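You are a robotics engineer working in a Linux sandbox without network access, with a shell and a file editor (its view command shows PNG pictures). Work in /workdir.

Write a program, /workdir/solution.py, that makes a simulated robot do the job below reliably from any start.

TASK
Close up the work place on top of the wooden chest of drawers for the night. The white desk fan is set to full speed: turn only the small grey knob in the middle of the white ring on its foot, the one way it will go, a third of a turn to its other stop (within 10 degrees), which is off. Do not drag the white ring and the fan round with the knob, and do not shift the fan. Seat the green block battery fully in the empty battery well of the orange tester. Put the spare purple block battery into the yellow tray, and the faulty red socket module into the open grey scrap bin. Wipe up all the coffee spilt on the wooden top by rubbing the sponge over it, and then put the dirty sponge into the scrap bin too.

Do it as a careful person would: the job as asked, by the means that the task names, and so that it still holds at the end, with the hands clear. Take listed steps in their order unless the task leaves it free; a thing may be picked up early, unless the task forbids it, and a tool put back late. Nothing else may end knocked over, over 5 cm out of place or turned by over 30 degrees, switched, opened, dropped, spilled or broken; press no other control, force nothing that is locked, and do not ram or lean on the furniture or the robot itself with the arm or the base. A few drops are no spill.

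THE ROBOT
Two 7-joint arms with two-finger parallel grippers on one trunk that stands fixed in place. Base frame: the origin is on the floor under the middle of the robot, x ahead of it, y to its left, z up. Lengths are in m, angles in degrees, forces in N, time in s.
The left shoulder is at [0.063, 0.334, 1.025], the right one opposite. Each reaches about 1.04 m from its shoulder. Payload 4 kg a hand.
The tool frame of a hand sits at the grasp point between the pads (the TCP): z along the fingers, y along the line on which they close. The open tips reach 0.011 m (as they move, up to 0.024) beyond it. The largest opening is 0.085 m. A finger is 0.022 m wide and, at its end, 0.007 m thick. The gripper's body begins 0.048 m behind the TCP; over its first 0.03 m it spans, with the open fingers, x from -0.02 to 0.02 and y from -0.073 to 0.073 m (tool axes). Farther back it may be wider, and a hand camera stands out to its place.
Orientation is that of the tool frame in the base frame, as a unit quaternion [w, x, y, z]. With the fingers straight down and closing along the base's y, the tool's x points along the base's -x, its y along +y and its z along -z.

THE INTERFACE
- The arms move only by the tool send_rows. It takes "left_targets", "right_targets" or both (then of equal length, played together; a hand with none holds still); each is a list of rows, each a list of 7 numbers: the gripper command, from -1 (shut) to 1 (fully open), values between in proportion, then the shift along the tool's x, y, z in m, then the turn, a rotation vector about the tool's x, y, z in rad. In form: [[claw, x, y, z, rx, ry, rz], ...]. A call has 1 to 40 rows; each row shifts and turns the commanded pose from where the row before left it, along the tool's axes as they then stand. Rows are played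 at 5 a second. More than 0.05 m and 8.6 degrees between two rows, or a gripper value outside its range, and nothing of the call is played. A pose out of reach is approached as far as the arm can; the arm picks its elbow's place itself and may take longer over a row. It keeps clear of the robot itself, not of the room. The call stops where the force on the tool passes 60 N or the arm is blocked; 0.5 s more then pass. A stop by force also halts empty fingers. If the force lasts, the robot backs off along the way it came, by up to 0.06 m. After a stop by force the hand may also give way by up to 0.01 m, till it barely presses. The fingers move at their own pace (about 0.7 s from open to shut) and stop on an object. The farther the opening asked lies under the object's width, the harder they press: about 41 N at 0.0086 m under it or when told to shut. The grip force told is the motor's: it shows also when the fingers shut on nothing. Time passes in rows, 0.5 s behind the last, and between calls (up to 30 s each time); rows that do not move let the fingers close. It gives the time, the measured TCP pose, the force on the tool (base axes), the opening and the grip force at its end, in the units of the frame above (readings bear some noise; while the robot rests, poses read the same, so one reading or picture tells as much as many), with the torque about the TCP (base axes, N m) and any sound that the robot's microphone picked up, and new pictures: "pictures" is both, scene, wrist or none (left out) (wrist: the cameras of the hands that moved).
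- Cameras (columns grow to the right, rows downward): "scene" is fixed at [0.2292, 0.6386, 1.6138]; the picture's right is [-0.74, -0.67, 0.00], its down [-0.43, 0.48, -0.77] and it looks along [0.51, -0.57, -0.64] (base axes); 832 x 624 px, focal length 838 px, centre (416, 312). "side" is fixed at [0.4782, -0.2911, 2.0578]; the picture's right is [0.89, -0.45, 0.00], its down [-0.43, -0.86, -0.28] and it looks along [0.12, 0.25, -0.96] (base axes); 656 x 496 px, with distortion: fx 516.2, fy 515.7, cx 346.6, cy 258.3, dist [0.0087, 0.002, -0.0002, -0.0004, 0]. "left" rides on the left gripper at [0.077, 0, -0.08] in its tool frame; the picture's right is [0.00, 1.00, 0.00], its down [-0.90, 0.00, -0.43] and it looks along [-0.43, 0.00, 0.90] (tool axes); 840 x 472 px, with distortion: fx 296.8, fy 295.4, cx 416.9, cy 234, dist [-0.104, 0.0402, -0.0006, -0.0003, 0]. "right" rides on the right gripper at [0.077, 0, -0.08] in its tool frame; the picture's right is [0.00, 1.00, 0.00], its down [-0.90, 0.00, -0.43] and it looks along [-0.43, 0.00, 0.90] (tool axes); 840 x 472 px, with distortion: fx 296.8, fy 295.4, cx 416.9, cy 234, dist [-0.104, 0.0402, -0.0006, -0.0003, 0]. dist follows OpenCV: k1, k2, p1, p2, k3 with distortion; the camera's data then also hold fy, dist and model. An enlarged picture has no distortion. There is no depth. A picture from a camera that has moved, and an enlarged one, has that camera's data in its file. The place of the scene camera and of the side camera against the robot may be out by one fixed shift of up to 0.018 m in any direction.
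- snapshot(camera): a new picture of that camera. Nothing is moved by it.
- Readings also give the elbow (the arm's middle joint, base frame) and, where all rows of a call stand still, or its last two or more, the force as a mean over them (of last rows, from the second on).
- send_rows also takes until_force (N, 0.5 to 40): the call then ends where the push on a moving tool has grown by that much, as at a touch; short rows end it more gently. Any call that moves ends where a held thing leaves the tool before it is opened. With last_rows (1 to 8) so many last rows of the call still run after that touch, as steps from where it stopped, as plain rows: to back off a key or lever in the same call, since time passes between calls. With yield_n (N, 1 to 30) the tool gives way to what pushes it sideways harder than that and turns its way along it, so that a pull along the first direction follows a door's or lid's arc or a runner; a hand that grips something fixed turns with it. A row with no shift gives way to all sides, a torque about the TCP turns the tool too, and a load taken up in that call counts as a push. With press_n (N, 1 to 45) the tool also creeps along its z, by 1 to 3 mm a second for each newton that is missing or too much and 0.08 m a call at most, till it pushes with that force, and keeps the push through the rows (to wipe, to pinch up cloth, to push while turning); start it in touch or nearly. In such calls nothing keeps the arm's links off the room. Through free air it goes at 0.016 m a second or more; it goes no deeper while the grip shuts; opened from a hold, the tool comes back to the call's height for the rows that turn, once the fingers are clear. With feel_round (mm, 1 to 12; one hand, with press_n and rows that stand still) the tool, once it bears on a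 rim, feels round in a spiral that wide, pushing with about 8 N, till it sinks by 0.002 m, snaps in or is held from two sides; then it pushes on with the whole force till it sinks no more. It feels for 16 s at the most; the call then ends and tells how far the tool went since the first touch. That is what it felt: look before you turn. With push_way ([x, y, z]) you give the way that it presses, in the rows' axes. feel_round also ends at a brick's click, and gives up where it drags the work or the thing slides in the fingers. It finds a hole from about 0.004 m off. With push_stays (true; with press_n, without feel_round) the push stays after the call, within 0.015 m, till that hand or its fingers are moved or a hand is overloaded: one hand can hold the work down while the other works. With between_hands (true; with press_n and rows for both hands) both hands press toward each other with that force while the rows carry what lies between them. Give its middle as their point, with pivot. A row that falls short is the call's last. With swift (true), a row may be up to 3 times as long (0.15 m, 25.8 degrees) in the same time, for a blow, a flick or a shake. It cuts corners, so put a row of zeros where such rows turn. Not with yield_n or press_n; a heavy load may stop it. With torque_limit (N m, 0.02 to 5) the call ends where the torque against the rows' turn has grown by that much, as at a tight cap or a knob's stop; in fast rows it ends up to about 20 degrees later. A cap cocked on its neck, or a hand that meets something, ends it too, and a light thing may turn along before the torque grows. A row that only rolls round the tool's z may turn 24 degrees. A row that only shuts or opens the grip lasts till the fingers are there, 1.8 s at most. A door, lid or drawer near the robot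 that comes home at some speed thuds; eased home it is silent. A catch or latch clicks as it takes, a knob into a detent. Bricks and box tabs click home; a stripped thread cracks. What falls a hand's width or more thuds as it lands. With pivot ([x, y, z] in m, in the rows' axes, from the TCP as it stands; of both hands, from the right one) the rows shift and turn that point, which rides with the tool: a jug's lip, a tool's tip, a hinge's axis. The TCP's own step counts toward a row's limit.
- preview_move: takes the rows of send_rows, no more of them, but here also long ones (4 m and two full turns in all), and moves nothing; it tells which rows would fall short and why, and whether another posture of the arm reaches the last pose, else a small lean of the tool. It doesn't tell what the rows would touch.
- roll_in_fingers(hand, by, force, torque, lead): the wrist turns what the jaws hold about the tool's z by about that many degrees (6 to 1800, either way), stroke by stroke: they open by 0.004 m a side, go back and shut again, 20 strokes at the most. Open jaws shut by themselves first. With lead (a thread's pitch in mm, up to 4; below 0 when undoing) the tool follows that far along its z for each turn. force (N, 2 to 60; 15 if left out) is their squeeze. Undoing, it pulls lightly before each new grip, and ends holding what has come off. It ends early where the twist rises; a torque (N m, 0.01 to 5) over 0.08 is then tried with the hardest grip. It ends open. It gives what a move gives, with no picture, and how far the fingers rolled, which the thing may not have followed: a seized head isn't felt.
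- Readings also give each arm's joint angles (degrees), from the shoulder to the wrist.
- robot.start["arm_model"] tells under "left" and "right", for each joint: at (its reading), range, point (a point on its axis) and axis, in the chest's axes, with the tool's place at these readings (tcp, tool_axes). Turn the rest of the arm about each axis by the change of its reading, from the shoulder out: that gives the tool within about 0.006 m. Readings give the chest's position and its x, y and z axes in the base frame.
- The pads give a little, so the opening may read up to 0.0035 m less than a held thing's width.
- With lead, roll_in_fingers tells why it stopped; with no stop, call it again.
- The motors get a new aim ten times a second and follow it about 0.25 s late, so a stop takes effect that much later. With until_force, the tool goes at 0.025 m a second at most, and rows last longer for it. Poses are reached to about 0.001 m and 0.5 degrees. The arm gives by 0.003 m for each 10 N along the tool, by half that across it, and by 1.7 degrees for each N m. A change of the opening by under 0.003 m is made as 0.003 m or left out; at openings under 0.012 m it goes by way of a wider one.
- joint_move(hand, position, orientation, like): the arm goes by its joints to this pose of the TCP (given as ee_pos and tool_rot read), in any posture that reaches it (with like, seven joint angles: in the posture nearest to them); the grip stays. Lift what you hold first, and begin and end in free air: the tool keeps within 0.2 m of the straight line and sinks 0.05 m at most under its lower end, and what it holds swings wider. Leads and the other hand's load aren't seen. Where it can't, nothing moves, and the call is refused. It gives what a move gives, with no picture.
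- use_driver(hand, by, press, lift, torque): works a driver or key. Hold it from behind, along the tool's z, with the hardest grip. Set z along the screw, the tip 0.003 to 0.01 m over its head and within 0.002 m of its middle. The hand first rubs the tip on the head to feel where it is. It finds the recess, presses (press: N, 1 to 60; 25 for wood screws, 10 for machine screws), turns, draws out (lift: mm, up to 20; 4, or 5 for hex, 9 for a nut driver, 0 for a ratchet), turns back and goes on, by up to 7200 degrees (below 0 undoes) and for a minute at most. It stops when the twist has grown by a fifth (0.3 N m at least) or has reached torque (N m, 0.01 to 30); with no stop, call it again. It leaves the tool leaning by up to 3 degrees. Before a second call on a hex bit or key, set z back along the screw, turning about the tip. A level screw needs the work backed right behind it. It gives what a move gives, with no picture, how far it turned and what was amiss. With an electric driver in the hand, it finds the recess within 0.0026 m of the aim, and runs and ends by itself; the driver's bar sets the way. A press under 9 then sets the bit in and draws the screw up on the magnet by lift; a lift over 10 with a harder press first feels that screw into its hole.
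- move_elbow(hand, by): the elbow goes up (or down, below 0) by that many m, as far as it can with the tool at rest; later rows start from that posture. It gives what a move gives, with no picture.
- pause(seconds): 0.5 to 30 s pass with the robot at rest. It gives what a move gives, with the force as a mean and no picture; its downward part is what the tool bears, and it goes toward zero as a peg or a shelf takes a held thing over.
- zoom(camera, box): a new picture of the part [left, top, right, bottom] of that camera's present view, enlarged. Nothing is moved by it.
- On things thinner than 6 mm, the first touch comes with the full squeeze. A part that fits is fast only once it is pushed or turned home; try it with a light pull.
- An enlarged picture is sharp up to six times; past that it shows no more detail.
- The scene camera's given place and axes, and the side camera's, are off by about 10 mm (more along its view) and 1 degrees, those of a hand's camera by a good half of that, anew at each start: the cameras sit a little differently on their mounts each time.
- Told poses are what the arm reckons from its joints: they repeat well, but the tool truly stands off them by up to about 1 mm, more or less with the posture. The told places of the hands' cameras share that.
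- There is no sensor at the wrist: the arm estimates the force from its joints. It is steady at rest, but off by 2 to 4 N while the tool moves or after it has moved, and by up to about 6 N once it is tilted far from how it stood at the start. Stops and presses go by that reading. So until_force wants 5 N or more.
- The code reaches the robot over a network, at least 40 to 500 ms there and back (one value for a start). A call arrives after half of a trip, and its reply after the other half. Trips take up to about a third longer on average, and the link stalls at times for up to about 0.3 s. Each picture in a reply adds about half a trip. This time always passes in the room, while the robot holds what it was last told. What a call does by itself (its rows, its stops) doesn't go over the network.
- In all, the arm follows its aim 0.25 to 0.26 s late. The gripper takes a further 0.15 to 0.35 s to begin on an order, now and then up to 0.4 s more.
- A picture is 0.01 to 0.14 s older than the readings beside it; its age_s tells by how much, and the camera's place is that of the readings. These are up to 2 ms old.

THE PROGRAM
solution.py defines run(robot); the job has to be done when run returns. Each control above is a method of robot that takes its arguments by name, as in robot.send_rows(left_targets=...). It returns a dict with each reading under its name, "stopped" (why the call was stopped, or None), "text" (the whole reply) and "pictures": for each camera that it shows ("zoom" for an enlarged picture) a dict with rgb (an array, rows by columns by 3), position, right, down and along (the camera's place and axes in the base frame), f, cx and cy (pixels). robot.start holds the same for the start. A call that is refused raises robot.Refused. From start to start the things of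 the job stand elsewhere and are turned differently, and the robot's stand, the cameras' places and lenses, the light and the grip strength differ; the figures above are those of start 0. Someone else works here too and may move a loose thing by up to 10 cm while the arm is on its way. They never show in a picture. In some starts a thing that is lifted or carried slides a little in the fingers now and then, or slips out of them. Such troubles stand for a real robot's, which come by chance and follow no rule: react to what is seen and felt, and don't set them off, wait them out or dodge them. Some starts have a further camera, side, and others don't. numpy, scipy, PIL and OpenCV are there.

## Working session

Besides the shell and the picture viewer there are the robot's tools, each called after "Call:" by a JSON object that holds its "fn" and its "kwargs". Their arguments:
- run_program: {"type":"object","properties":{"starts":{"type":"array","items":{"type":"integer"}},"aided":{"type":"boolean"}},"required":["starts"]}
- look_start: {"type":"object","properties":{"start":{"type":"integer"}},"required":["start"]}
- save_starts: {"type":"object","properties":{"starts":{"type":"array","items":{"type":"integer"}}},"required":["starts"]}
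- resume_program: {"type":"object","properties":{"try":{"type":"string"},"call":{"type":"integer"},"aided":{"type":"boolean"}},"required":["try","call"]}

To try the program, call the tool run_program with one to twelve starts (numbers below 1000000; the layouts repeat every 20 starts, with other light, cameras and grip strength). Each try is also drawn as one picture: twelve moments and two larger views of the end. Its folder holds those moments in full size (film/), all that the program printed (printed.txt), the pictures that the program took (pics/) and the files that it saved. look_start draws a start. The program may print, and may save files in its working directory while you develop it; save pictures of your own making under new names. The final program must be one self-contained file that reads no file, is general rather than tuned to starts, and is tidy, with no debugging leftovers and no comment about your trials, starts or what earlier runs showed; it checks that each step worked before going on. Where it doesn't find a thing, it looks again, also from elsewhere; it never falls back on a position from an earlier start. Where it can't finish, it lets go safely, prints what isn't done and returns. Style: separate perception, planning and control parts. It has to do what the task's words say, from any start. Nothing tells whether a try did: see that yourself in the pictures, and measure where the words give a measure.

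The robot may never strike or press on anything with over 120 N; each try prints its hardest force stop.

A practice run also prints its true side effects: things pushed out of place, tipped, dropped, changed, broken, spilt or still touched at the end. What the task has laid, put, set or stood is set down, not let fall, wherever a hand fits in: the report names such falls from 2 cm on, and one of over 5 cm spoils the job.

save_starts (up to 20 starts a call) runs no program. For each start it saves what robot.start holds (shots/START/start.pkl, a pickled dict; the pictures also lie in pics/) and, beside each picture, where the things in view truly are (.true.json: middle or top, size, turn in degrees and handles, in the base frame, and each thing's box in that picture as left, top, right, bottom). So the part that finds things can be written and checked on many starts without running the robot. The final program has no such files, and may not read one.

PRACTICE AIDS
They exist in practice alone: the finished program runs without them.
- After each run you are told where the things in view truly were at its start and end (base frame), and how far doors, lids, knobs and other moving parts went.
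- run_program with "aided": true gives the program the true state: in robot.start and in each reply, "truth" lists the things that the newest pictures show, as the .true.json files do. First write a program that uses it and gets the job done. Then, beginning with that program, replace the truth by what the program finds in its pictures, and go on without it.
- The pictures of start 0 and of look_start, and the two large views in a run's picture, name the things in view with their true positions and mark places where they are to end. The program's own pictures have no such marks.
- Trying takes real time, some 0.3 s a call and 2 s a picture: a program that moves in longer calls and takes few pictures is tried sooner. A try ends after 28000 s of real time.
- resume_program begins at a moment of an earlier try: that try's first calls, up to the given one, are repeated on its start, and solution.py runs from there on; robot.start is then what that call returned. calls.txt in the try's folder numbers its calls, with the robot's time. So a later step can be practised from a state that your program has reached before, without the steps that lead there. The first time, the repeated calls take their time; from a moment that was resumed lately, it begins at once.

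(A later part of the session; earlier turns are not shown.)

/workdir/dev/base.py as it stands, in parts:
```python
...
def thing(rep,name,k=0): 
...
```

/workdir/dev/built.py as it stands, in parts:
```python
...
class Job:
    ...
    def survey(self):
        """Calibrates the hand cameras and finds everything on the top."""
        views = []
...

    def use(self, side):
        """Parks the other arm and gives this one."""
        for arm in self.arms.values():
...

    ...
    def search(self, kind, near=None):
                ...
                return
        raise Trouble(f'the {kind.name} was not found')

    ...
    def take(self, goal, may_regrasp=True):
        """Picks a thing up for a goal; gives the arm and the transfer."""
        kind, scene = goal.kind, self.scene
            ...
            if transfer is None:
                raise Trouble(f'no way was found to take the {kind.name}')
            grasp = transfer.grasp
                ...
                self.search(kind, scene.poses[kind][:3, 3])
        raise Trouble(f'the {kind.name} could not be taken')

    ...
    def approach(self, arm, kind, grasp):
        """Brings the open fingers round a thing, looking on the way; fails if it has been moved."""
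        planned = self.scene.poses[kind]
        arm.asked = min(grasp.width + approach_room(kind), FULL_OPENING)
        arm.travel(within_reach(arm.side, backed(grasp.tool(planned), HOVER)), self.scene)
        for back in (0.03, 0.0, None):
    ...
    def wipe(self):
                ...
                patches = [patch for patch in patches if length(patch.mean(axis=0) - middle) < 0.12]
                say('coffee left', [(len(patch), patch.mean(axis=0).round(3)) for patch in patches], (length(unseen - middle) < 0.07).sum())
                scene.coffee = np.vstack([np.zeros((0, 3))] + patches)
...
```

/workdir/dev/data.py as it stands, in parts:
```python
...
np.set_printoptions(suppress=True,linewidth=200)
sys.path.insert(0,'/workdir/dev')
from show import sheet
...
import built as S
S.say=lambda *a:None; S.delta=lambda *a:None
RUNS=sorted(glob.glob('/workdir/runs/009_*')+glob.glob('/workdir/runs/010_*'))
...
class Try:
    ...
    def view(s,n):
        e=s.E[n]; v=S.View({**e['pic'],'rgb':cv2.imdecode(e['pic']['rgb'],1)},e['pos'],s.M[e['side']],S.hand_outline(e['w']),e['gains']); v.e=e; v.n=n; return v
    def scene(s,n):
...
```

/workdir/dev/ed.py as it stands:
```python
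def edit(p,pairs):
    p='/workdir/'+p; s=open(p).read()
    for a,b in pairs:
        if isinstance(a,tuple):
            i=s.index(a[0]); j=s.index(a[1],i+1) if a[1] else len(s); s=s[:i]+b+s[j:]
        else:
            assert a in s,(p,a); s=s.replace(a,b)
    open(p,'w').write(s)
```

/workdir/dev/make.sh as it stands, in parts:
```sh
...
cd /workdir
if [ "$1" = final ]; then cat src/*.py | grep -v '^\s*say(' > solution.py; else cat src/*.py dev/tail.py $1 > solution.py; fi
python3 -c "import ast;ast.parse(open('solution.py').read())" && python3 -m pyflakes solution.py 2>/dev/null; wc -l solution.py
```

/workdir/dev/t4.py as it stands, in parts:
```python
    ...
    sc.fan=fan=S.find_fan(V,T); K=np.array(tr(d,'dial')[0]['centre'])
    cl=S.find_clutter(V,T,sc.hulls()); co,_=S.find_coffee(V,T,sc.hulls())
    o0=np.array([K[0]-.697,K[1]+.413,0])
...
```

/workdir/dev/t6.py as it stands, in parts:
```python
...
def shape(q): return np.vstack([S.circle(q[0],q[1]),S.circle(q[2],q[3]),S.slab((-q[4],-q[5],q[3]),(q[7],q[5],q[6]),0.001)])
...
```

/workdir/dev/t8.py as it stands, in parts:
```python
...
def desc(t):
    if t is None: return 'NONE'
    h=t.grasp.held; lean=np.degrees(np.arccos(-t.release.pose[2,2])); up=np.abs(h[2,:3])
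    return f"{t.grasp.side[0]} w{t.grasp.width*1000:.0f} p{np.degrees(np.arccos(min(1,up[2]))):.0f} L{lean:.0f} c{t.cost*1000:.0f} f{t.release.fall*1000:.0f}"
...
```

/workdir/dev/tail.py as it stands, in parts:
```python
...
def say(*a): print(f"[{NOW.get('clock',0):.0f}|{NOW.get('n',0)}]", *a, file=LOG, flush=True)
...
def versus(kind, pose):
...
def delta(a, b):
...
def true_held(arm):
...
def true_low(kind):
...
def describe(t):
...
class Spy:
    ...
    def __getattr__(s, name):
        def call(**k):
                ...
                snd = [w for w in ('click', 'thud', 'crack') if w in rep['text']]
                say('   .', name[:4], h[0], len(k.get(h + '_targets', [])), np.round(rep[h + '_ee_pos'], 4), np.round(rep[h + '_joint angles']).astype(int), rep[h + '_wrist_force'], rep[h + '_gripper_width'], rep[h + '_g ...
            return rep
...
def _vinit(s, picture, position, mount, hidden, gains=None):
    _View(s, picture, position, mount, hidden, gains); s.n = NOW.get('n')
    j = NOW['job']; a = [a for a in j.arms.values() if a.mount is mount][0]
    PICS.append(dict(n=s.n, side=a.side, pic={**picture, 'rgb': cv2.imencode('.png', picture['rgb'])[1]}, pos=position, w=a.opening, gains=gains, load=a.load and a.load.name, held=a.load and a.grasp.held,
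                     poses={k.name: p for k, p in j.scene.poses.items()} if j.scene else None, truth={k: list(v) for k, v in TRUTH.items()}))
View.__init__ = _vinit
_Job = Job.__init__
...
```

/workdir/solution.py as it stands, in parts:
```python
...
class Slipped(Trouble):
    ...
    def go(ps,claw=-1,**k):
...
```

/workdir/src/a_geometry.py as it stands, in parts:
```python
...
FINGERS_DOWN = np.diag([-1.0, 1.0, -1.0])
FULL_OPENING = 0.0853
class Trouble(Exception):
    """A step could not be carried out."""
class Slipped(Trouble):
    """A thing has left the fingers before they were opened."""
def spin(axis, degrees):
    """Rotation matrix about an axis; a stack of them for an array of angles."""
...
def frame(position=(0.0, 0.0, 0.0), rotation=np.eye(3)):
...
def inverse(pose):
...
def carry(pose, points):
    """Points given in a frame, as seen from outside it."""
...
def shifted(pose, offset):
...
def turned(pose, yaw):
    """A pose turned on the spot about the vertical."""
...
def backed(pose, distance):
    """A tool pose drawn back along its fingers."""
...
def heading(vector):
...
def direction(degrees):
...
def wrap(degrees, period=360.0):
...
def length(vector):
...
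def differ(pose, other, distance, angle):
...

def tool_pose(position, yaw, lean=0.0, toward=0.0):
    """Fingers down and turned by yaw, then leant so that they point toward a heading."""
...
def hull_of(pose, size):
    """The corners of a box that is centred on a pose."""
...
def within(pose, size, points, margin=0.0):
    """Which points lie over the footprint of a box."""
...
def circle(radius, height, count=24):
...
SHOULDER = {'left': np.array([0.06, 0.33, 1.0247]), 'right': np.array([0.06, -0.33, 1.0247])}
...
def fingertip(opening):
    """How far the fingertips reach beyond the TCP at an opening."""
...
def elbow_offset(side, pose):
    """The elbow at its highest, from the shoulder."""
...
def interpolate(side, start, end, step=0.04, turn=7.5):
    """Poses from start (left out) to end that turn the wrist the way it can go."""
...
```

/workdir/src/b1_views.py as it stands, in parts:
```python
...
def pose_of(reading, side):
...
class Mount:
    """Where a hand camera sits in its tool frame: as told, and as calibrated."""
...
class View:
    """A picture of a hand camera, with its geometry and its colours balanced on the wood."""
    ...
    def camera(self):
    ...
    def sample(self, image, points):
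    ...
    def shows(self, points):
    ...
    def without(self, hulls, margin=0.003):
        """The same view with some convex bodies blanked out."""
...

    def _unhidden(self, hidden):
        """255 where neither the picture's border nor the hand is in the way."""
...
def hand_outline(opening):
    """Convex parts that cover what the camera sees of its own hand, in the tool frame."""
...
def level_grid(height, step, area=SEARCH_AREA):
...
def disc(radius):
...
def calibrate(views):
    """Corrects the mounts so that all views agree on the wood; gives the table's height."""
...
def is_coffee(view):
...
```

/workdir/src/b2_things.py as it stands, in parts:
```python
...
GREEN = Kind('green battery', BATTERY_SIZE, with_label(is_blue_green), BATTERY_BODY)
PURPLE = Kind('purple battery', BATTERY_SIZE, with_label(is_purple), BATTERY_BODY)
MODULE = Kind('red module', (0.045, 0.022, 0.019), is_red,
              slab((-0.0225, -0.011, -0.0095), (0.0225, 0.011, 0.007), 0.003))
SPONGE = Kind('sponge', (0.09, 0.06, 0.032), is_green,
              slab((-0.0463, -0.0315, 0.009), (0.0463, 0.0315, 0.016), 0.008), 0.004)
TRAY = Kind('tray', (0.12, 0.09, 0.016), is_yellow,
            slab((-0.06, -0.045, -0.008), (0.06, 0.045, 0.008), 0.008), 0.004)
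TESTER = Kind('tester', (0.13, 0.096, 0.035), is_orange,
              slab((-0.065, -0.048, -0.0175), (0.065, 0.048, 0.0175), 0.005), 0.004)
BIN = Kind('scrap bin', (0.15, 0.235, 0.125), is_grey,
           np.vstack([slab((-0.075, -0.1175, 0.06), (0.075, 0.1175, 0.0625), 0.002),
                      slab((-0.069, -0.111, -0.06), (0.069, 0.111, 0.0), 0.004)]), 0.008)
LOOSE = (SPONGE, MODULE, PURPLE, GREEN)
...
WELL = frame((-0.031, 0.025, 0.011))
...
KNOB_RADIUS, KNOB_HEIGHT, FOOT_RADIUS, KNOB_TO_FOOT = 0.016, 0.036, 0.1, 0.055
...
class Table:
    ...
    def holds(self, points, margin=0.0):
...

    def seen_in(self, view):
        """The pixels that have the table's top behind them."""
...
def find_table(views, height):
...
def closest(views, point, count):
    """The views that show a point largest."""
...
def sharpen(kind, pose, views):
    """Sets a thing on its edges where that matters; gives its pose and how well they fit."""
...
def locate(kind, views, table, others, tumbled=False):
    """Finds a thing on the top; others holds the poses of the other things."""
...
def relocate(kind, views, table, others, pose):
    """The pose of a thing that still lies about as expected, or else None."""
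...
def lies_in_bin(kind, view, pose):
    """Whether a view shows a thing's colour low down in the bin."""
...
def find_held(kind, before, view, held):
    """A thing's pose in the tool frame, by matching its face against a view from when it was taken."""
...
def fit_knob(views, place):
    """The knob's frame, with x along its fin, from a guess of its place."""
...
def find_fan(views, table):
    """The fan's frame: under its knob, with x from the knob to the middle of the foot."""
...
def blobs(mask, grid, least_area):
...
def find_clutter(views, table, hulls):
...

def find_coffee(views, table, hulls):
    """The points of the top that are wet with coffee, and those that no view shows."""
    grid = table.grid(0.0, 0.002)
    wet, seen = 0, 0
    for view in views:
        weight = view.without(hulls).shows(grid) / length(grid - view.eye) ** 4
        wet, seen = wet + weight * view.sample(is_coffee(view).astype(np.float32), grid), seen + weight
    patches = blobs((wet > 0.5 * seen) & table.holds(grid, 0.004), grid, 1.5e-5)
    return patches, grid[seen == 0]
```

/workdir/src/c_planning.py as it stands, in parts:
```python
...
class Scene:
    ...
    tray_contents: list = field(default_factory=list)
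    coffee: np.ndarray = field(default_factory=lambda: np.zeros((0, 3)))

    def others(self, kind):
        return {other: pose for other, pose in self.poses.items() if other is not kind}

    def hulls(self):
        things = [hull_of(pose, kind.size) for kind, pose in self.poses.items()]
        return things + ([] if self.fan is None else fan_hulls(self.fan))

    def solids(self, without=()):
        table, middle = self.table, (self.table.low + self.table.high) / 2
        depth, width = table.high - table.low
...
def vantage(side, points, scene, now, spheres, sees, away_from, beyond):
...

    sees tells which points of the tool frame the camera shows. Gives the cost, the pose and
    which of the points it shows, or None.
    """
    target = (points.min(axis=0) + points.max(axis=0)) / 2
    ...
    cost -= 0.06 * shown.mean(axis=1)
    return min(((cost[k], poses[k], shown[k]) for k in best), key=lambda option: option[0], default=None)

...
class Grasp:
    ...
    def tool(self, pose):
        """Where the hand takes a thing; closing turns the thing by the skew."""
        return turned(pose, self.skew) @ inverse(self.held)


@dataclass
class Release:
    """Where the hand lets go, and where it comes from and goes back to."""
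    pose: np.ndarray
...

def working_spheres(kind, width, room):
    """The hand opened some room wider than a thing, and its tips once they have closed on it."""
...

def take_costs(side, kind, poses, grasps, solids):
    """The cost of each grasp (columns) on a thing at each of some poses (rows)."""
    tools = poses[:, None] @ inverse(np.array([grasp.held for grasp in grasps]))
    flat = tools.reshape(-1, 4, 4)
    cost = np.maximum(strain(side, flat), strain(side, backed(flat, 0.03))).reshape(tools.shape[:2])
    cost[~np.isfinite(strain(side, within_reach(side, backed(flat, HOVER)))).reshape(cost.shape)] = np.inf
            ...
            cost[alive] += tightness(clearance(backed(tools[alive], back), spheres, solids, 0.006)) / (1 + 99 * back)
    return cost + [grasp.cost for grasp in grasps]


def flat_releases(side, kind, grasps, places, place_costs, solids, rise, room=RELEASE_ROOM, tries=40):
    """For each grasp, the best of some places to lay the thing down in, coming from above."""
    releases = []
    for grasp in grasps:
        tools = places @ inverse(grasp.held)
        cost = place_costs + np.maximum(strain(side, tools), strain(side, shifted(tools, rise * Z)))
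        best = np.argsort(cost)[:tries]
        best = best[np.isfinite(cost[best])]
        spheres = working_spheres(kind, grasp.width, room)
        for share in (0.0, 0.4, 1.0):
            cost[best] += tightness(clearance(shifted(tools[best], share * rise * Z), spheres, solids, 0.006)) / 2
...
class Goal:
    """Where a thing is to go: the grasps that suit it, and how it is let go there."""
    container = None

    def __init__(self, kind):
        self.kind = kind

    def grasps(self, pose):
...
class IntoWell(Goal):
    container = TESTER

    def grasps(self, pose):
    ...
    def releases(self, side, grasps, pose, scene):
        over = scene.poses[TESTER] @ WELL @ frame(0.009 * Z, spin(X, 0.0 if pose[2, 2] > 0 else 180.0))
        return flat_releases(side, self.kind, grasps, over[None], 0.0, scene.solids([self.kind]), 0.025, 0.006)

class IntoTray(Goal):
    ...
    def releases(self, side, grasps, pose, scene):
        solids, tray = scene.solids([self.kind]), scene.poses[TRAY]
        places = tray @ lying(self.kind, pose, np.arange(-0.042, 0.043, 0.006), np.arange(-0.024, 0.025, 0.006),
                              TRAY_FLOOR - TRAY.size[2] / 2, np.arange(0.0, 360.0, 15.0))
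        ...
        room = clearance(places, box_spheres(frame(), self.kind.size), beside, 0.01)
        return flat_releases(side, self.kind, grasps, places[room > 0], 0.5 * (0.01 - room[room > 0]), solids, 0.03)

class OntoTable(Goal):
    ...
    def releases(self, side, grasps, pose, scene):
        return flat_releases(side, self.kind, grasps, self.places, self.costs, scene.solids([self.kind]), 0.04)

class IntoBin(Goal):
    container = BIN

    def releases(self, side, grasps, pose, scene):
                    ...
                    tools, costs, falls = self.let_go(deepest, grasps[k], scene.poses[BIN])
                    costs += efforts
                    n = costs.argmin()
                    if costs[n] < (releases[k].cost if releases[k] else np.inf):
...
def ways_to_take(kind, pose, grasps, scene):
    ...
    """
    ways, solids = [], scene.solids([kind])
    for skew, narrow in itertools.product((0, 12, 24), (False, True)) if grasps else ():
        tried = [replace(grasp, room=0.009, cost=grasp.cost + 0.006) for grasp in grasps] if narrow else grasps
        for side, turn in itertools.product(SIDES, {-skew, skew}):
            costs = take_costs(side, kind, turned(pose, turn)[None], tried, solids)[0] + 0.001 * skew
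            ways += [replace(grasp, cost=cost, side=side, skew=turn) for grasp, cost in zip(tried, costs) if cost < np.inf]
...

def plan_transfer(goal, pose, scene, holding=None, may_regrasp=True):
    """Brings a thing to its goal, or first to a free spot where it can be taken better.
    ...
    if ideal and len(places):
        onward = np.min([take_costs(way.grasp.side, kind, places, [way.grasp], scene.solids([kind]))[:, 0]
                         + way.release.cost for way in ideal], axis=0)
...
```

```bash
cd /workdir; cp -r src src_old011; cat > src/d_control.py <<'E'


# ======================================================================================
# Control
# ======================================================================================

MOST_ROWS = 40
SQUEEZE = 0.008
GUARD = 10.0


class Arm:
    """One arm with its gripper and its camera."""

    def __init__(self, robot, side, readings):
        self.robot, self.side, self.readings = robot, side, readings
        self.mount = Mount(robot.start, side)
        self.aim, self.asked = self.pose, FULL_OPENING
        self.load, self.grasp = None, None
        self.lens = self.view_of(robot.start['pictures'][side])

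    @property
    def pose(self):
        return pose_of(self.readings, self.side)

    @property
    def opening(self):
        return self.readings[self.side + '_gripper_width']

    @property
    def gripping(self):
        return self.readings[self.side + '_grip_force'] > 1.5

    def spheres(self):
        hand = np.vstack([hand_spheres(width) for width in (self.opening, max(self.asked, 0.0))])
        return np.vstack([hand, box_spheres(self.grasp.held, self.load.size)]) if self.load else hand

    # ---- Moving ----

    def send(self, poses, **options):
        """Sends tool poses as the rows of one call; tells whether the arm was stopped."""
        claw = np.clip(2 * self.asked / FULL_OPENING - 1, -1, 1)
        steps = inverse(np.vstack([self.aim[None], poses[:-1]])) @ poses
        turns = Rotation.from_matrix(steps[:, :3, :3]).as_rotvec()
        rows = np.column_stack([np.full(len(poses), claw), steps[:, :3, 3], turns]).tolist()
        reply = self.robot.send_rows(**{self.side + '_targets': rows}, **options)
        self.readings.update(reply)
        self.aim = self.pose if reply['stopped'] else poses[-1]
        return bool(reply['stopped'])

    def play(self, poses, **options):
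        """Moves through tool poses, minding the load; tells whether the arm was stopped."""
        for first in range(0, len(poses), MOST_ROWS):
            stopped = self.send(np.array(poses[first:first + MOST_ROWS]), **options)
            if stopped and self.load:
                self.send(self.aim[None])
            if self.load and not self.gripping:
                kind, self.load = self.load, None
                raise Slipped(f'the {kind.name} slipped out of the fingers')
            if stopped:
                return True
        return False

    def move(self, end, step=0.02):
        """A straight move where nothing should be in the way."""
        if self.play(interpolate(self.side, self.aim, end, step)):
            raise Trouble('the hand was stopped on its way')

    def feel(self, end, force=GUARD):
        """A slow straight move that ends at a touch; tells whether there was one."""
        return self.play(interpolate(self.side, self.aim, end, 0.004, 2.0), until_force=force)

    def travel(self, end, scene):
        """A move through the air round whatever is in the way."""
        beyond = scene.table.low[0] + 0.04 if self.load else -np.inf
        self.follow(route(self.side, self.aim, end, self.spheres(), scene.solids([self.load]), beyond)[1:])

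    def follow(self, waypoints):
        poses = [self.aim]
        for waypoint in waypoints:
            if differ(poses[-1], waypoint, 0.0005, 0.3):
                poses += [*chain(self.side, [poses[-1], waypoint], 0.03 if self.load else 0.04, 7.0), waypoint]
        if self.play(poses[1:] or poses):
            raise Trouble('the hand was stopped on its way')
        wanted = SHOULDER[self.side] + elbow_offset(self.side, self.pose)
        if length(wanted - self.readings[self.side + '_elbow']) > 0.08:
            self.readings.update(self.robot.move_elbow(hand=self.side, by=0.3))
            self.aim = self.pose
        self.settle(waypoints[-1])

    def settle(self, target, tolerance=0.0012):
        """Corrects what the tool is off its target."""
        for _ in range(3):
            if not differ(self.pose, target, tolerance, 0.7):
                return
            self.aim = self.pose
            self.move(target)
        if differ(self.pose, target, 0.004, 2.0):
            raise Trouble('the hand does not reach its place')

    def withdraw(self, table):
        """Draws the hand back along its fingers till it is clear of the small things on the top."""
        low = table.height + 0.085 - self.aim[2, 3]
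        if low > 0:
            self.move(within_reach(self.side, backed(self.aim, min(low / max(-self.aim[2, 2], 0.1), 0.08))))

    # ---- Gripping ----

    def set_opening(self, width):
        self.asked = min(width, FULL_OPENING)
        self.play([self.aim])

    def close_on(self, kind, grasp):
        """Closes the fingers; tells whether they hold something as wide as the thing."""
        expected = grip_opening(kind, grasp.width)
        self.set_opening(expected if kind is SPONGE else expected - SQUEEZE)
        if self.gripping and -0.006 < self.opening - expected < 0.004:
            self.load, self.grasp = kind, grasp
        return self.load is not None

    def let_go(self, room):
        self.load = None
        self.set_opening(self.grasp.width + room)

    # ---- Looking ----

    def hidden(self):
        """What stands in the camera's way, in the tool frame."""
        load = [hull_of(self.grasp.held, np.add(self.load.size, 4 * self.load.tolerance))] if self.load else []
        return hand_outline(self.opening) + load

    def view_of(self, picture, gains=None):
        return View(picture, self.pose[:3, 3], self.mount, self.hidden(), gains)

    def look(self):
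        return self.view_of(self.robot.snapshot(camera=self.side)['pictures'][self.side])

    def zoom(self, view, points):
        """An enlarged picture of some points of the present view."""
        pixels, size = view.pixels(points), np.array(view.open.shape[::-1])
        half = np.minimum(np.maximum(np.ptp(pixels, axis=0) / 2 + 12, (70, 40)), size / 2)
        middle = np.clip((pixels.min(axis=0) + pixels.max(axis=0)) / 2, half, size - half)
        box = [int(value) for value in (*(middle - half), *(middle + half))]
        return self.view_of(self.robot.zoom(camera=self.side, box=box)['pictures']['zoom'], view.gains)
E
cat > src/e_job.py <<'E'


# ======================================================================================
# The job
# ======================================================================================

PARK = {'left': tool_pose((0.49, 0.42, 1.11), 180), 'right': tool_pose((0.49, -0.40, 1.11), 180)}
LOOKOUTS = {'left': [tool_pose((0.56, 0.12, 1.14), 180, 30), tool_pose((0.62, 0.12, 1.06), 80, 10),
                     tool_pose((0.76, 0.16, 1.14), 180, 42), tool_pose((0.66, 0.22, 1.06), 265, 22)],
            'right': [tool_pose((0.56, -0.12, 1.14), 180, 30), tool_pose((0.62, -0.02, 1.04), 100, 10),
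                      tool_pose((0.66, -0.10, 1.04), 265, 20), tool_pose((0.53, -0.33, 1.02), 215, 20)]}
ATTEMPTS = 8
KNOB_TRAVEL = 120.0


class Observer:
    """Moves the hand cameras about and keeps the scene up to date."""

    def __init__(self, robot):
        readings = dict(robot.start)
        self.arms = {side: Arm(robot, side, readings) for side in SIDES}
        self.scene, self.tumbled, self.last_seen = None, set(), {}

    def parked(self, arm):
        return not differ(arm.aim, PARK[arm.side], 0.01, 5.0)

    def park(self, arm):
        if self.parked(arm):
            return
        if self.scene:
            arm.travel(PARK[arm.side], self.scene)
        else:
            arm.follow([PARK[arm.side]])

    def use(self, side):
        """Parks the other arm and gives this one."""
        for arm in self.arms.values():
            if arm.side != side:
                self.park(arm)
        return self.arms[side]

    def survey(self):
        """Calibrates the hand cameras and finds everything on the top."""
        views = []
        for arm in self.arms.values():
            self.park(arm)
        for offset in ((0, 0, 0), (-0.02, 0.02, 0.0), (-0.02, 0.0, 0.02)):
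            views = views[-8:]
            for side, lookouts in LOOKOUTS.items():
                arm = self.use(side)
                for lookout in lookouts:
                    arm.follow([shifted(lookout, offset)])
                    views.append(arm.look())
            scene = Scene(find_table(views, calibrate(views)))
            scene.fan = find_fan(views, scene.table)
            for kind in (BIN, TESTER, TRAY) + LOOSE:
                pose = locate(kind, views, scene.table, scene.poses)
                say('survey', kind.name, pose is not None and versus(kind, pose))
                if pose is not None:
                    scene.poses[kind] = pose
            if scene.fan is not None and BIN in scene.poses:
                scene.clutter = find_clutter(views, scene.table, scene.hulls())
                scene.coffee = spill(find_coffee(views, scene.table, scene.hulls()))
                if TRAY in scene.poses:
                    scene.tray_contents = find_tray_contents(views, scene.poses[TRAY])
                self.scene = scene
                return
        raise Trouble('the fan and the scrap bin were not both found')

    def look_at(self, points, earlier=()):
        """A view of some points from a new place, by the laden hand or else the better placed one."""
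        options = []
        for arm in [arm for arm in self.arms.values() if arm.load] or self.arms.values():
            beyond = self.scene.table.low[0] + 0.04 if arm.load else -np.inf
            option = vantage(arm.side, points, self.scene, arm.aim, arm.spheres(), arm.lens.past(arm.hidden()),
                             [view.eye for view in earlier], beyond)
            if option:
                options.append((option[0] + 0.006 * self.parked(arm), arm.side, option[1]))
        if not options:
            return None
        _, side, pose = min(options, key=lambda option: option[0])
        arm = self.use(side)
        arm.travel(pose, self.scene)
        return arm.look()

    def explore(self, points):
        """Views that together show some points of the top, as far as they lie open."""
        scene, views = self.scene, []
        points = points[clearance(frame(points), np.array([[0, 0, 0.01, 0.008]]), scene.solids(['table'])) > 0]
        while len(points) and len(views) < 4:
            view = self.look_at(points, views)
            if view is None:
                break
            views.append(view)
            unseen = points[~view.without(scene.hulls()).shows(points)]
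            say('explore', len(points), len(unseen))
            if len(unseen) == len(points):
                break
            points = unseen
        return views

    def search(self, kind):
        """Looks for a thing from several sides around where it was last, and then all over the top."""
        scene, table = self.scene, self.scene.table
        if kind in scene.poses:
            self.last_seen[kind] = scene.poses[kind][:3, 3] if kind is BIN else scene.poses.pop(kind)[:3, 3]
        places, views = ([self.last_seen[kind]] * 3 if kind in self.last_seen else []) + table.sections(), []
        while places and len(views) < 14:
            view = self.look_at(table.around(places.pop(0), 0.1, kind.size[2]), views)
            if view is None:
                continue
            views.append(view)
            pose = locate(kind, views, table, scene.others(kind), kind in self.tumbled)
            say('search', kind.name, len(views), pose is not None and versus(kind, pose))
            if pose is not None and len(closest(views, pose[:3, 3], 2)) == 2:
                scene.poses[kind] = pose
                if kind is TRAY and PURPLE in scene.poses:
                    scene.tray_contents = find_tray_contents(views, pose)
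                return pose
            if pose is not None:
                places.insert(0, pose[:3, 3])
        raise Trouble(f'the {kind.name} was not found')

    def need(self, kind):
        """The pose of a thing, which is looked for if it is not known."""
        return self.scene.poses[kind] if kind in self.scene.poses else self.search(kind)

    def update(self, kind, view):
        """Finds a thing anew in a view that should show it; tells whether it does."""
        scene = self.scene
        pose = relocate(kind, [view], scene.table, scene.others(kind), scene.poses[kind])
        say('seen', kind.name, pose is not None and versus(kind, pose))
        if pose is not None:
            scene.poses[kind] = pose
        return pose is not None

    def notice_changes(self, view, busy_with):
        """Notes other things that a view shows in a new place; tells whether there are any."""
        scene, changed = self.scene, False
        for kind in [kind for kind in scene.poses if kind is not BIN and kind not in busy_with]:
            pose = locate(kind, [view], scene.table, scene.others(kind))
            if (pose is not None and length((pose - scene.poses[kind])[:2, 3]) > 0.02
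                    and length(pose[:3, 3] - view.tool[:3, 3]) < 0.2 and view.shows(hull_of(pose, kind.size)).mean() > 0.7):
                say('NOTICED', kind.name, delta(pose, scene.poses[kind]), versus(kind, pose))
                scene.poses[kind], changed = pose, True
        return changed

    def in_bin(self, kind, view=None):
        """Whether a thing is seen in the bin, in a view at hand or from above."""
        container, views = self.scene.poses[BIN], []
        floor = carry(container, level_grid(-0.045, 0.035, ((-0.035, 0.036), (-0.07, 0.071))).reshape(-1, 3))
        while not (view and lies_in_bin(kind, view, container)):
            view = self.look_at(floor, views) if len(views) < 2 else None
            if view is None:
                return False
            views.append(view)
        return True


class Handler(Observer):
    """Takes things and lays them down, checking each move."""

    def __init__(self, robot):
        super().__init__(robot)
        self.rested, self.close_up = None, None

    def holder(self, kind):
        return next((arm for arm in self.arms.values() if arm.load is kind), None)

    def take(self, goal, may_regrasp):
        """Picks a thing up for a goal; gives the arm and the transfer."""
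        kind, scene, strict = goal.kind, self.scene, True
        for _ in range(ATTEMPTS):
            pose = self.need(kind)
            transfer = plan_transfer(goal, pose, scene, None, may_regrasp)
            say('plan', kind.name, describe(transfer))
            if transfer is None:
                del scene.poses[kind]
                raise Trouble(f'no way was found to take the {kind.name}')
            arm, grasp = self.use(transfer.grasp.side), transfer.grasp
            if self.approach(arm, kind, grasp, strict) and arm.close_on(kind, grasp.made(arm.pose, scene.poses[kind])):
                self.rested = scene.poses.pop(kind)
                self.last_seen[kind] = self.rested[:3, 3]
                if kind is GREEN:
                    self.close_up = self.look_at_load(arm, arm.look())
                arm.move(shifted(arm.aim, 0.012 * Z), 0.006)
                arm.move(within_reach(arm.side, shifted(arm.aim, 0.03 * lift_way(arm.aim))), 0.01)
                return arm, transfer
            say('MISSED', kind.name, arm.opening)
            arm.set_opening(grasp.width + grasp.room)
            arm.withdraw(scene.table)
            if not self.update(kind, arm.look()):
                self.search(kind)
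            stayed = not moved(scene.poses[kind], pose, 0.006, 8.0)
            if stayed and not strict:
                scene.shunned.append(grasp.tool(pose))
            strict = not stayed
        raise Trouble(f'the {kind.name} could not be taken')

    def approach(self, arm, kind, grasp, strict):
        """Brings the open fingers round a thing, looking on the way; fails if it has been moved.

        If strict, it also fails where a picture does not show the thing well.
        """
        scene, planned = self.scene, self.scene.poses[kind]

        def still_there(view):
            return (self.update(kind, view) or not strict) and not differ(scene.poses[kind], planned, 0.006, 8.0)

        arm.asked = min(grasp.width + grasp.room, FULL_OPENING)
        arm.travel(within_reach(arm.side, backed(grasp.tool(planned), HOVER)), scene)
        view = arm.look()
        if not still_there(view) or strict and self.notice_changes(view, [kind]):
            return False
        arm.move(backed(grasp.tool(scene.poses[kind]), 0.03))
        if not still_there(arm.look()) or arm.feel(grasp.tool(scene.poses[kind])):
            return False
        return still_there(arm.look()) and not differ(arm.pose, grasp.tool(scene.poses[kind]), 0.004, 6.0)

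    @staticmethod
    def look_at_load(arm, view):
        return arm.zoom(view, hull_of(arm.pose @ arm.grasp.held, arm.load.size))

    def fetch(self, goal):
        """Gets a thing into a hand so that it suits its goal; gives the arm and the transfer."""
        for regrasps in range(4):
            arm = self.holder(goal.kind)
            if arm:
                transfer = plan_transfer(goal, self.rested, self.scene, arm.grasp, not regrasps)
                transfer = transfer or plan_set_down(goal.kind, self.rested, self.scene, arm.grasp)
                say('plan on', describe(transfer))
            else:
                arm, transfer = self.take(goal, not regrasps)
            if transfer.goal is goal:
                return arm, transfer
            self.deliver(arm, transfer)
        raise Trouble(f'no suitable grip on the {goal.kind.name} was found')

    def line_up(self, arm, transfer):
        """Looks at the goal from above; gives the release, or None if the plan no longer fits."""
        scene, goal = self.scene, transfer.goal
        arm.travel(within_reach(arm.side, backed(transfer.release.entry, goal.stand_off)), scene)
        view = arm.look()
        changed = self.notice_changes(view, [goal.container])
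        if goal.container is None:
            return None if changed else transfer.release
        planned = scene.poses[goal.container]
        if not self.update(goal.container, view):
            if moved(self.search(goal.container), planned, 0.012, 6.0):
                return None
        elif goal.container is TESTER:
            top = hull_of(scene.poses[TESTER], TESTER.size)[1::2]
            scene.poses[TESTER] = sharpen(TESTER, scene.poses[TESTER], [arm.zoom(view, top)])[0]
            say('zoomed', versus(TESTER, scene.poses[TESTER]))
        if goal.container is TESTER:
            arm.travel(transfer.release.entry, scene)
            held = find_held(GREEN, self.close_up, self.look_at_load(arm, arm.look()), transfer.grasp.held)
            arm.grasp = replace(arm.grasp, held=held)
            say('held', true_held(arm))
        elif not changed and not moved(scene.poses[goal.container], planned, 0.004, 2.0):
            return transfer.release
        return goal.releases(arm.side, [arm.grasp], self.rested, scene)[0]

    def deliver(self, arm, transfer):
        """Sets the thing in the hand down as planned; tells whether it was let go."""
        scene, goal = self.scene, transfer.goal
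        release = self.line_up(arm, replace(transfer, grasp=arm.grasp))
        if release is None:
            return False
        arm.travel(release.entry, scene)
        if goal.container is TESTER:
            arrived = self.enter_well(arm, release.pose)
        else:
            arm.feel(release.pose)
            arrived = arm.pose[2, 3] - release.pose[2, 3] < goal.leeway(release)
        say('release', arrived, delta(arm.pose, release.pose), 'fall', round(release.fall * 1000), true_low(goal.kind))
        if arrived:
            scene.poses[goal.kind] = shifted(arm.pose @ arm.grasp.held, (release.pose - arm.pose)[2, 3] * Z)
            arm.let_go(goal.room)
        else:
            scene.shunned.append(release.pose)
        arm.move(release.entry, 0.015)
        say('after', true_low(goal.kind))
        return arrived

    def enter_well(self, arm, target):
        """Feels the battery into the mouth of the well and draws it clear of the contacts."""
        axes = self.scene.poses[TESTER][:3, :3]
        for offset in [np.zeros(3), *circle(0.0018, 0.0, 4), *circle(0.003, 0.0, 6)]:
            inside = shifted(target, axes @ offset)
            over = shifted(inside, 0.009 * Z)
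            if not arm.feel(over):
                arm.settle(over, 0.0004)
                arm.feel(inside, 7.0)
            say('well', offset * 1000, delta(arm.pose, target))
            if arm.pose[2, 3] < target[2, 3] + 0.003:
                arm.move(shifted(arm.aim, 0.0012 * axes[:, 0]))
                return True
            arm.move(shifted(arm.aim, 0.005 * Z))
        return False

    def lost(self, kind):
        """Gets the hand clear after a slip and notes where to look for the thing."""
        for arm in self.arms.values():
            if not self.parked(arm):
                self.last_seen[kind] = (arm.pose @ arm.grasp.held)[:3, 3]
                arm.let_go(RELEASE_ROOM)
                arm.withdraw(self.scene.table)
        self.tumbled.add(kind)

    def bring(self, goal, arrived):
        """Brings a thing to its goal, and again until arrived() finds it there."""
        for _ in range(ATTEMPTS):
            self.need(goal.container)
            try:
                if not self.deliver(*self.fetch(goal)):
                    continue
            except Slipped:
                say('SLIP', goal.kind.name, true_low(goal.kind))
                self.lost(goal.kind)
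            if arrived():
                return
        raise Trouble(f'the {goal.kind.name} did not get into the {goal.container.name}')

    def regroup(self):
        """Frees the hands from what they touch, so that a step can be begun anew."""
        for arm in self.arms.values():
            if arm.gripping and not arm.load:
                arm.set_opening(arm.opening + 0.02)
            if self.scene:
                arm.withdraw(self.scene.table)

    def free_hands(self):
        """Lays whatever is still held on a free spot of the top."""
        for arm in self.arms.values():
            for _ in range(3):
                if arm.load:
                    self.deliver(arm, plan_set_down(arm.load, self.rested, self.scene, arm.grasp))

    def stand_clear(self):
        for arm in self.arms.values():
            self.park(arm)


class Job(Handler):
    """The steps of the task."""

    def __init__(self, robot):
        super().__init__(robot)
        self.full_speed = None

    # ---- The fan ----

    def switch_fan_off(self):
        scene = self.scene
        arm = self.use('right' if scene.fan[1, 3] < 0 else 'left')
        centre = scene.fan[:3, 3] + KNOB_HEIGHT * Z
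        azimuth = heading(centre - SHOULDER[arm.side])
        gate = tool_pose(centre - 0.16 * direction(azimuth) + 0.137 * Z, azimuth + 180, 25, azimuth)
        if length(arm.aim[:3, 3] - centre) > 0.12 or self.full_speed is None:
            arm.travel(gate, scene)
        for attempt in range(ATTEMPTS):
            arm.follow([at_knob(centre, azimuth + (0, -12, 12)[attempt % 3] * (attempt > 1), 0.08)])
            arm.set_opening(FULL_OPENING)
            knob = fit_knob([arm.zoom(arm.look(), centre + circle(0.03, 0.0))], centre)
            if knob is None:
                continue
            centre, fin = knob[:3, 3], heading(knob[:, 0])
            if self.full_speed is None:
                self.full_speed = fin
                error = wrap(fin + KNOB_TRAVEL - heading(scene.fan[:, 0]), 180.0)
                scene.fan = turned(shifted(scene.fan, centre - scene.fan[:3, 3] - KNOB_HEIGHT * Z), np.clip(error, -15, 15))
            left = KNOB_TRAVEL / 2 - wrap(fin - self.full_speed - KNOB_TRAVEL / 2, 180.0)
            say('knob', centre, fin, left, heading(scene.fan[:, 0]))
            if left < 6.0:
                arm.follow([gate])
                return
            strokes = int(np.ceil(left / 65.0))
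            for _ in range(strokes):
                self.turn_knob(arm, centre, (left - 3.0) / strokes)
        raise Trouble('the knob was not seen at its other stop')

    def turn_knob(self, arm, centre, angle):
        """Grips the knob from the side, above the white ring, and swings round its axis."""
        first = heading(self.scene.fan[:, 0]) - 30.0
        arm.set_opening(2 * KNOB_RADIUS + 0.023)
        arm.follow([at_knob(centre, first, 0.05)])
        arm.move(at_knob(centre, first), 0.01)
        arm.set_opening(2 * KNOB_RADIUS - 0.002)
        if arm.gripping and abs(arm.opening - 2 * KNOB_RADIUS) < 0.005:
            arm.play([at_knob(centre, first + turn) for turn in np.linspace(0, angle, int(angle / 3) + 2)[1:]])
        arm.set_opening(2 * KNOB_RADIUS + 0.023)
        arm.move(backed(arm.aim, 0.05))

    # ---- The batteries and the module ----

    def seat_battery(self):
        self.bring(IntoWell(GREEN), self.battery_seated)

    def battery_seated(self):
        """Presses on both ends of the battery, and eases a raised end into the well."""
        scene = self.scene
        well = scene.poses[TESTER] @ WELL
        if length((self.need(GREEN) - well)[:2, 3]) > 0.012:
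            return False
        side, touches = plan_touches(carry(well, [(x, 0, GREEN.size[2] / 2) for x in (-0.016, 0.016)]), scene)
        arm = self.use(side)
        arm.withdraw(scene.table)
        arm.set_opening(0.0)
        for sideways in (0.0, 0.003, -0.003, None):
            heights = [self.probe(arm, touch) for touch in touches]
            say('probe', np.array(heights) * 1000, true_low(GREEN))
            if np.abs(heights).max() < 0.003 and np.ptp(heights) < 0.002:
                scene.poses[GREEN] = well
                arm.withdraw(scene.table)
                arm.set_opening(FULL_OPENING)
                return True
            if sideways is None or max(heights) < -0.003:
                break
            high = int(np.argmax(heights))
            self.probe(arm, touches[high], well[:3, :3] @ (0.005 * (1 - 2 * high), sideways, 0.0))
        arm.withdraw(scene.table)
        arm.set_opening(FULL_OPENING)
        self.tumbled.add(GREEN)
        self.search(GREEN)
        return False

    def probe(self, arm, touch, drag=None):
        """Presses down with the fingertips and may drag them; gives how much too high they touched."""
        arm.travel(shifted(touch, 0.022 * Z), self.scene)
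        height = arm.pose[2, 3] - touch[2, 3] if arm.feel(shifted(touch, -0.008 * Z)) else -0.008
        if drag is not None:
            arm.move(shifted(arm.aim, -0.0015 * Z))
            arm.move(shifted(arm.aim, drag), 0.002)
        arm.move(shifted(arm.aim, (touch[2, 3] + 0.022 - arm.aim[2, 3]) * Z), 0.008)
        return height

    def store_spare(self):
        self.bring(IntoTray(PURPLE), self.spare_stored)

    def spare_stored(self):
        scene = self.scene
        views = [arm.look() for arm in self.arms.values() if not self.parked(arm)]
        if PURPLE not in scene.poses or not any(self.update(PURPLE, view) for view in views):
            self.search(PURPLE)
        return within(scene.poses[TRAY], TRAY.size, hull_of(scene.poses[PURPLE], PURPLE.size)).all()

    def scrap(self, kind):
        def arrived():
            self.scene.poses.pop(kind, None)
            self.last_seen[kind] = arm_at_work().pose[:3, 3]
            near = within(self.scene.poses[BIN], BIN.size, self.last_seen[kind][None], 0.12)[0]
            return near and self.in_bin(kind, arm_at_work().look())

        def arm_at_work():
            return min(self.arms.values(), key=self.parked)

        if kind in self.scene.poses or self.holder(kind) or not self.in_bin(kind):
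            self.bring(IntoBin(kind), arrived)

    def scrap_module(self):
        self.scrap(MODULE)

    # ---- The coffee ----

    def wipe_up_coffee(self):
        scene, table = self.scene, self.scene.table
        for section in table.sections():
            if not len(scene.coffee):
                scene.coffee = spill(find_coffee(self.explore(table.around(section, 0.1)), table, scene.hulls()))
        if not len(scene.coffee):
            raise Trouble('no coffee was found')
        area = table.near(scene.coffee, 0.04)
        for _ in range(ATTEMPTS):
            try:
                self.rub(self.holder(SPONGE) or self.fetch(ForWiping(SPONGE))[0])
                views = self.explore(area)
            except Slipped:
                say('SLIP', 'sponge', true_low(SPONGE))
                self.lost(SPONGE)
                continue
            if not views:
                raise Trouble('the wiped place could not be looked at')
            wet = [patch for patch in find_coffee(views, table, scene.hulls())
                   if length(area - patch.mean(axis=0)).min() < 0.015]
            say('coffee left', [(len(patch), patch.mean(axis=0).round(3)) for patch in wet])
            scene.coffee = np.vstack([np.zeros((0, 3))] + wet)
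            if not wet:
                return
        raise Trouble('some coffee is left')

    def rub(self, arm):
        """Rubs the sponge to and fro over the coffee."""
        scene = self.scene
        strokes, _ = plan_strokes(arm.side, arm.grasp, self.rested, scene.coffee[::2], scene)
        say('strokes', len(strokes), _)
        if not strokes:
            self.free_hands()
        for start, end in strokes:
            arm.travel(shifted(start, 0.025 * Z), scene)
            arm.feel(shifted(start, -0.004 * Z), 12.0)
            say('press', round(1000 * (arm.pose[2, 3] - start[2, 3]), 1), arm.readings[arm.side + '_wrist_force'])
            start, end = (shifted(pose, (arm.aim[2, 3] - pose[2, 3]) * Z) for pose in (start, end))
            arm.move(end, 0.015)
            arm.move(start, 0.015)
            arm.move(shifted(start, 0.03 * Z))

    def scrap_sponge(self):
        self.scrap(SPONGE)


def carry_out(robot, job, step):
    """Tries a step up to three times; gives what went wrong, or None."""
    fault = None
    for _ in range(3):
        try:
            if fault:
                job.regroup()
            step()
            return None
        except (Trouble, robot.Refused) as trouble:
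            say('TROUBLE', trouble)
            fault = trouble
    return fault


def run(robot):
    job = Job(robot)
    steps = {'switch the fan off': job.switch_fan_off,
             'seat the green battery in the tester': job.seat_battery,
             'put the purple battery into the tray': job.store_spare,
             'put the red module into the scrap bin': job.scrap_module,
             'wipe up the coffee': job.wipe_up_coffee,
             'put the sponge into the scrap bin': job.scrap_sponge}
    blind = carry_out(robot, job, job.survey)
    for name, step in steps.items():
        say('=====', name)
        fault = blind or carry_out(robot, job, step)
        if fault:
            print(f'Not done: {name} ({fault}).')
            carry_out(robot, job, job.regroup)
            carry_out(robot, job, job.free_hands)
    fault = carry_out(robot, job, job.stand_clear)
    if fault:
        print(f'Not done: take the hands away ({fault}).')
E
python3 - <<'E'
import sys; sys.path.insert(0,'/workdir/dev')
from ed import edit
edit('src/a_geometry.py',[('''def tool_pose(position''','''def moved(pose, other, distance, angle):
    """Like differ, for things whose two ends may be mixed up."""
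    return differ(pose, other, distance, angle) and differ(turned(pose, 180.0), other, distance, angle)


def tool_pose(position''')])
edit('src/b1_views.py',[('''    def _unhidden(self''','''    def past(self, hidden):
        """A test of which points of the tool frame the camera shows well past some bodies."""
        clear = cv2.erode(self._unhidden(hidden), disc(12))
        return lambda points: self.sample(clear, carry(self.tool, points)) == 255

    def _unhidden(self''')])
edit('src/b2_things.py',[('''    def seen_in(self, view):''','''    def sections(self):
        """Points that are spread over the whole top, the middle ones first."""
        spots = [self.low + (self.high - self.low) * (x, y) for y in (0.5, 0.3, 0.7, 0.12, 0.88) for x in (0.22, 0.7)]
        return [np.append(spot, self.height) for spot in spots]

    def around(self, point, half, above=0.0):
        """A coarse grid on the top around a point."""
        centre = np.clip(point[:2], self.low + half / 2, self.high - half / 2)
        grid = level_grid(self.height + above, half / 2, np.column_stack([centre - half, centre + 1.01 * half]))
        return grid[self.holds(grid)]

    def near(self, points, distance):
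        """A grid on the top within a distance of some points."""
        grid = self.grid(0.0, 0.015)
        grid = grid[self.holds(grid)]
        return grid[length(grid[:, None] - points[::4]).min(axis=1) < distance]

    def seen_in(self, view):'''),
(('def find_coffee(',None),'''def find_coffee(views, table, hulls):
    """The patches of the top that are wet with coffee, each as its points."""
    grid = table.grid(0.0, 0.002)
    wet, seen = 0, 0
    for view in views:
        weight = view.without(hulls).shows(grid) / length(grid - view.eye) ** 4
        wet, seen = wet + weight * view.sample(is_coffee(view).astype(np.float32), grid), seen + weight
    return blobs((wet > 0.5 * seen) & table.holds(grid, 0.004), grid, 1.5e-5)


def spill(patches):
    """The wet points of the large patches and of the drops near them."""
    large = [patch for patch in patches if len(patch) > 100]
    return np.vstack([np.zeros((0, 3))] + [patch for patch in patches if any(
        length(other - patch.mean(axis=0)).min() < 0.08 for other in large)])
''')])
edit('src/c_planning.py',[
('''    coffee: np.ndarray = field(default_factory=lambda: np.zeros((0, 3)))
''','''    coffee: np.ndarray = field(default_factory=lambda: np.zeros((0, 3)))
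    shunned: list = field(default_factory=list)

    def misgivings(self, tools):
        """The cost of tool poses that are like ones in which the hand has failed."""
        cost = np.zeros(tools.shape[:-2])
        for failed in self.shunned:
            gap = tools - failed
            cost += 0.02 * ((length(gap[..., :3, 3]) < 0.015) & (length(gap[..., :3, :3]).max(axis=-1) < 0.3))
        return cost
'''),
('''    sees tells which points of the tool frame the camera shows. Gives the cost, the pose and
    which of the points it shows, or None.
''','''    sees tells which points of the tool frame the camera shows. Gives the cost and the pose, or None.
'''),
("((cost[k], poses[k], shown[k]) for k in best)","((cost[k], poses[k]) for k in best)"),
('''        return turned(pose, self.skew) @ inverse(self.held)
''','''        return turned(pose, self.skew) @ inverse(self.held)

    def made(self, tool, pose):
        """The grasp that comes about where the fingers close on a thing and centre it."""
        return replace(self, held=frame((inverse(tool) @ pose)[:3, 3] * (1, 0, 1), self.held[:3, :3]))
'''),
('''def working_spheres(''','''def lift_way(tool):
    """The way out of a grasp: back along the fingers, and more upward the flatter they lie."""
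    return np.array([*(-tool[:2, 2] * min(-2 * tool[2, 2], 1.0)), max(-tool[2, 2], 0.5)])


def working_spheres('''),
("def take_costs(side, kind, poses, grasps, solids):","def take_costs(side, kind, poses, grasps, scene):"),
("    flat = tools.reshape(-1, 4, 4)\n","    flat, solids = tools.reshape(-1, 4, 4), scene.solids([kind])\n"),
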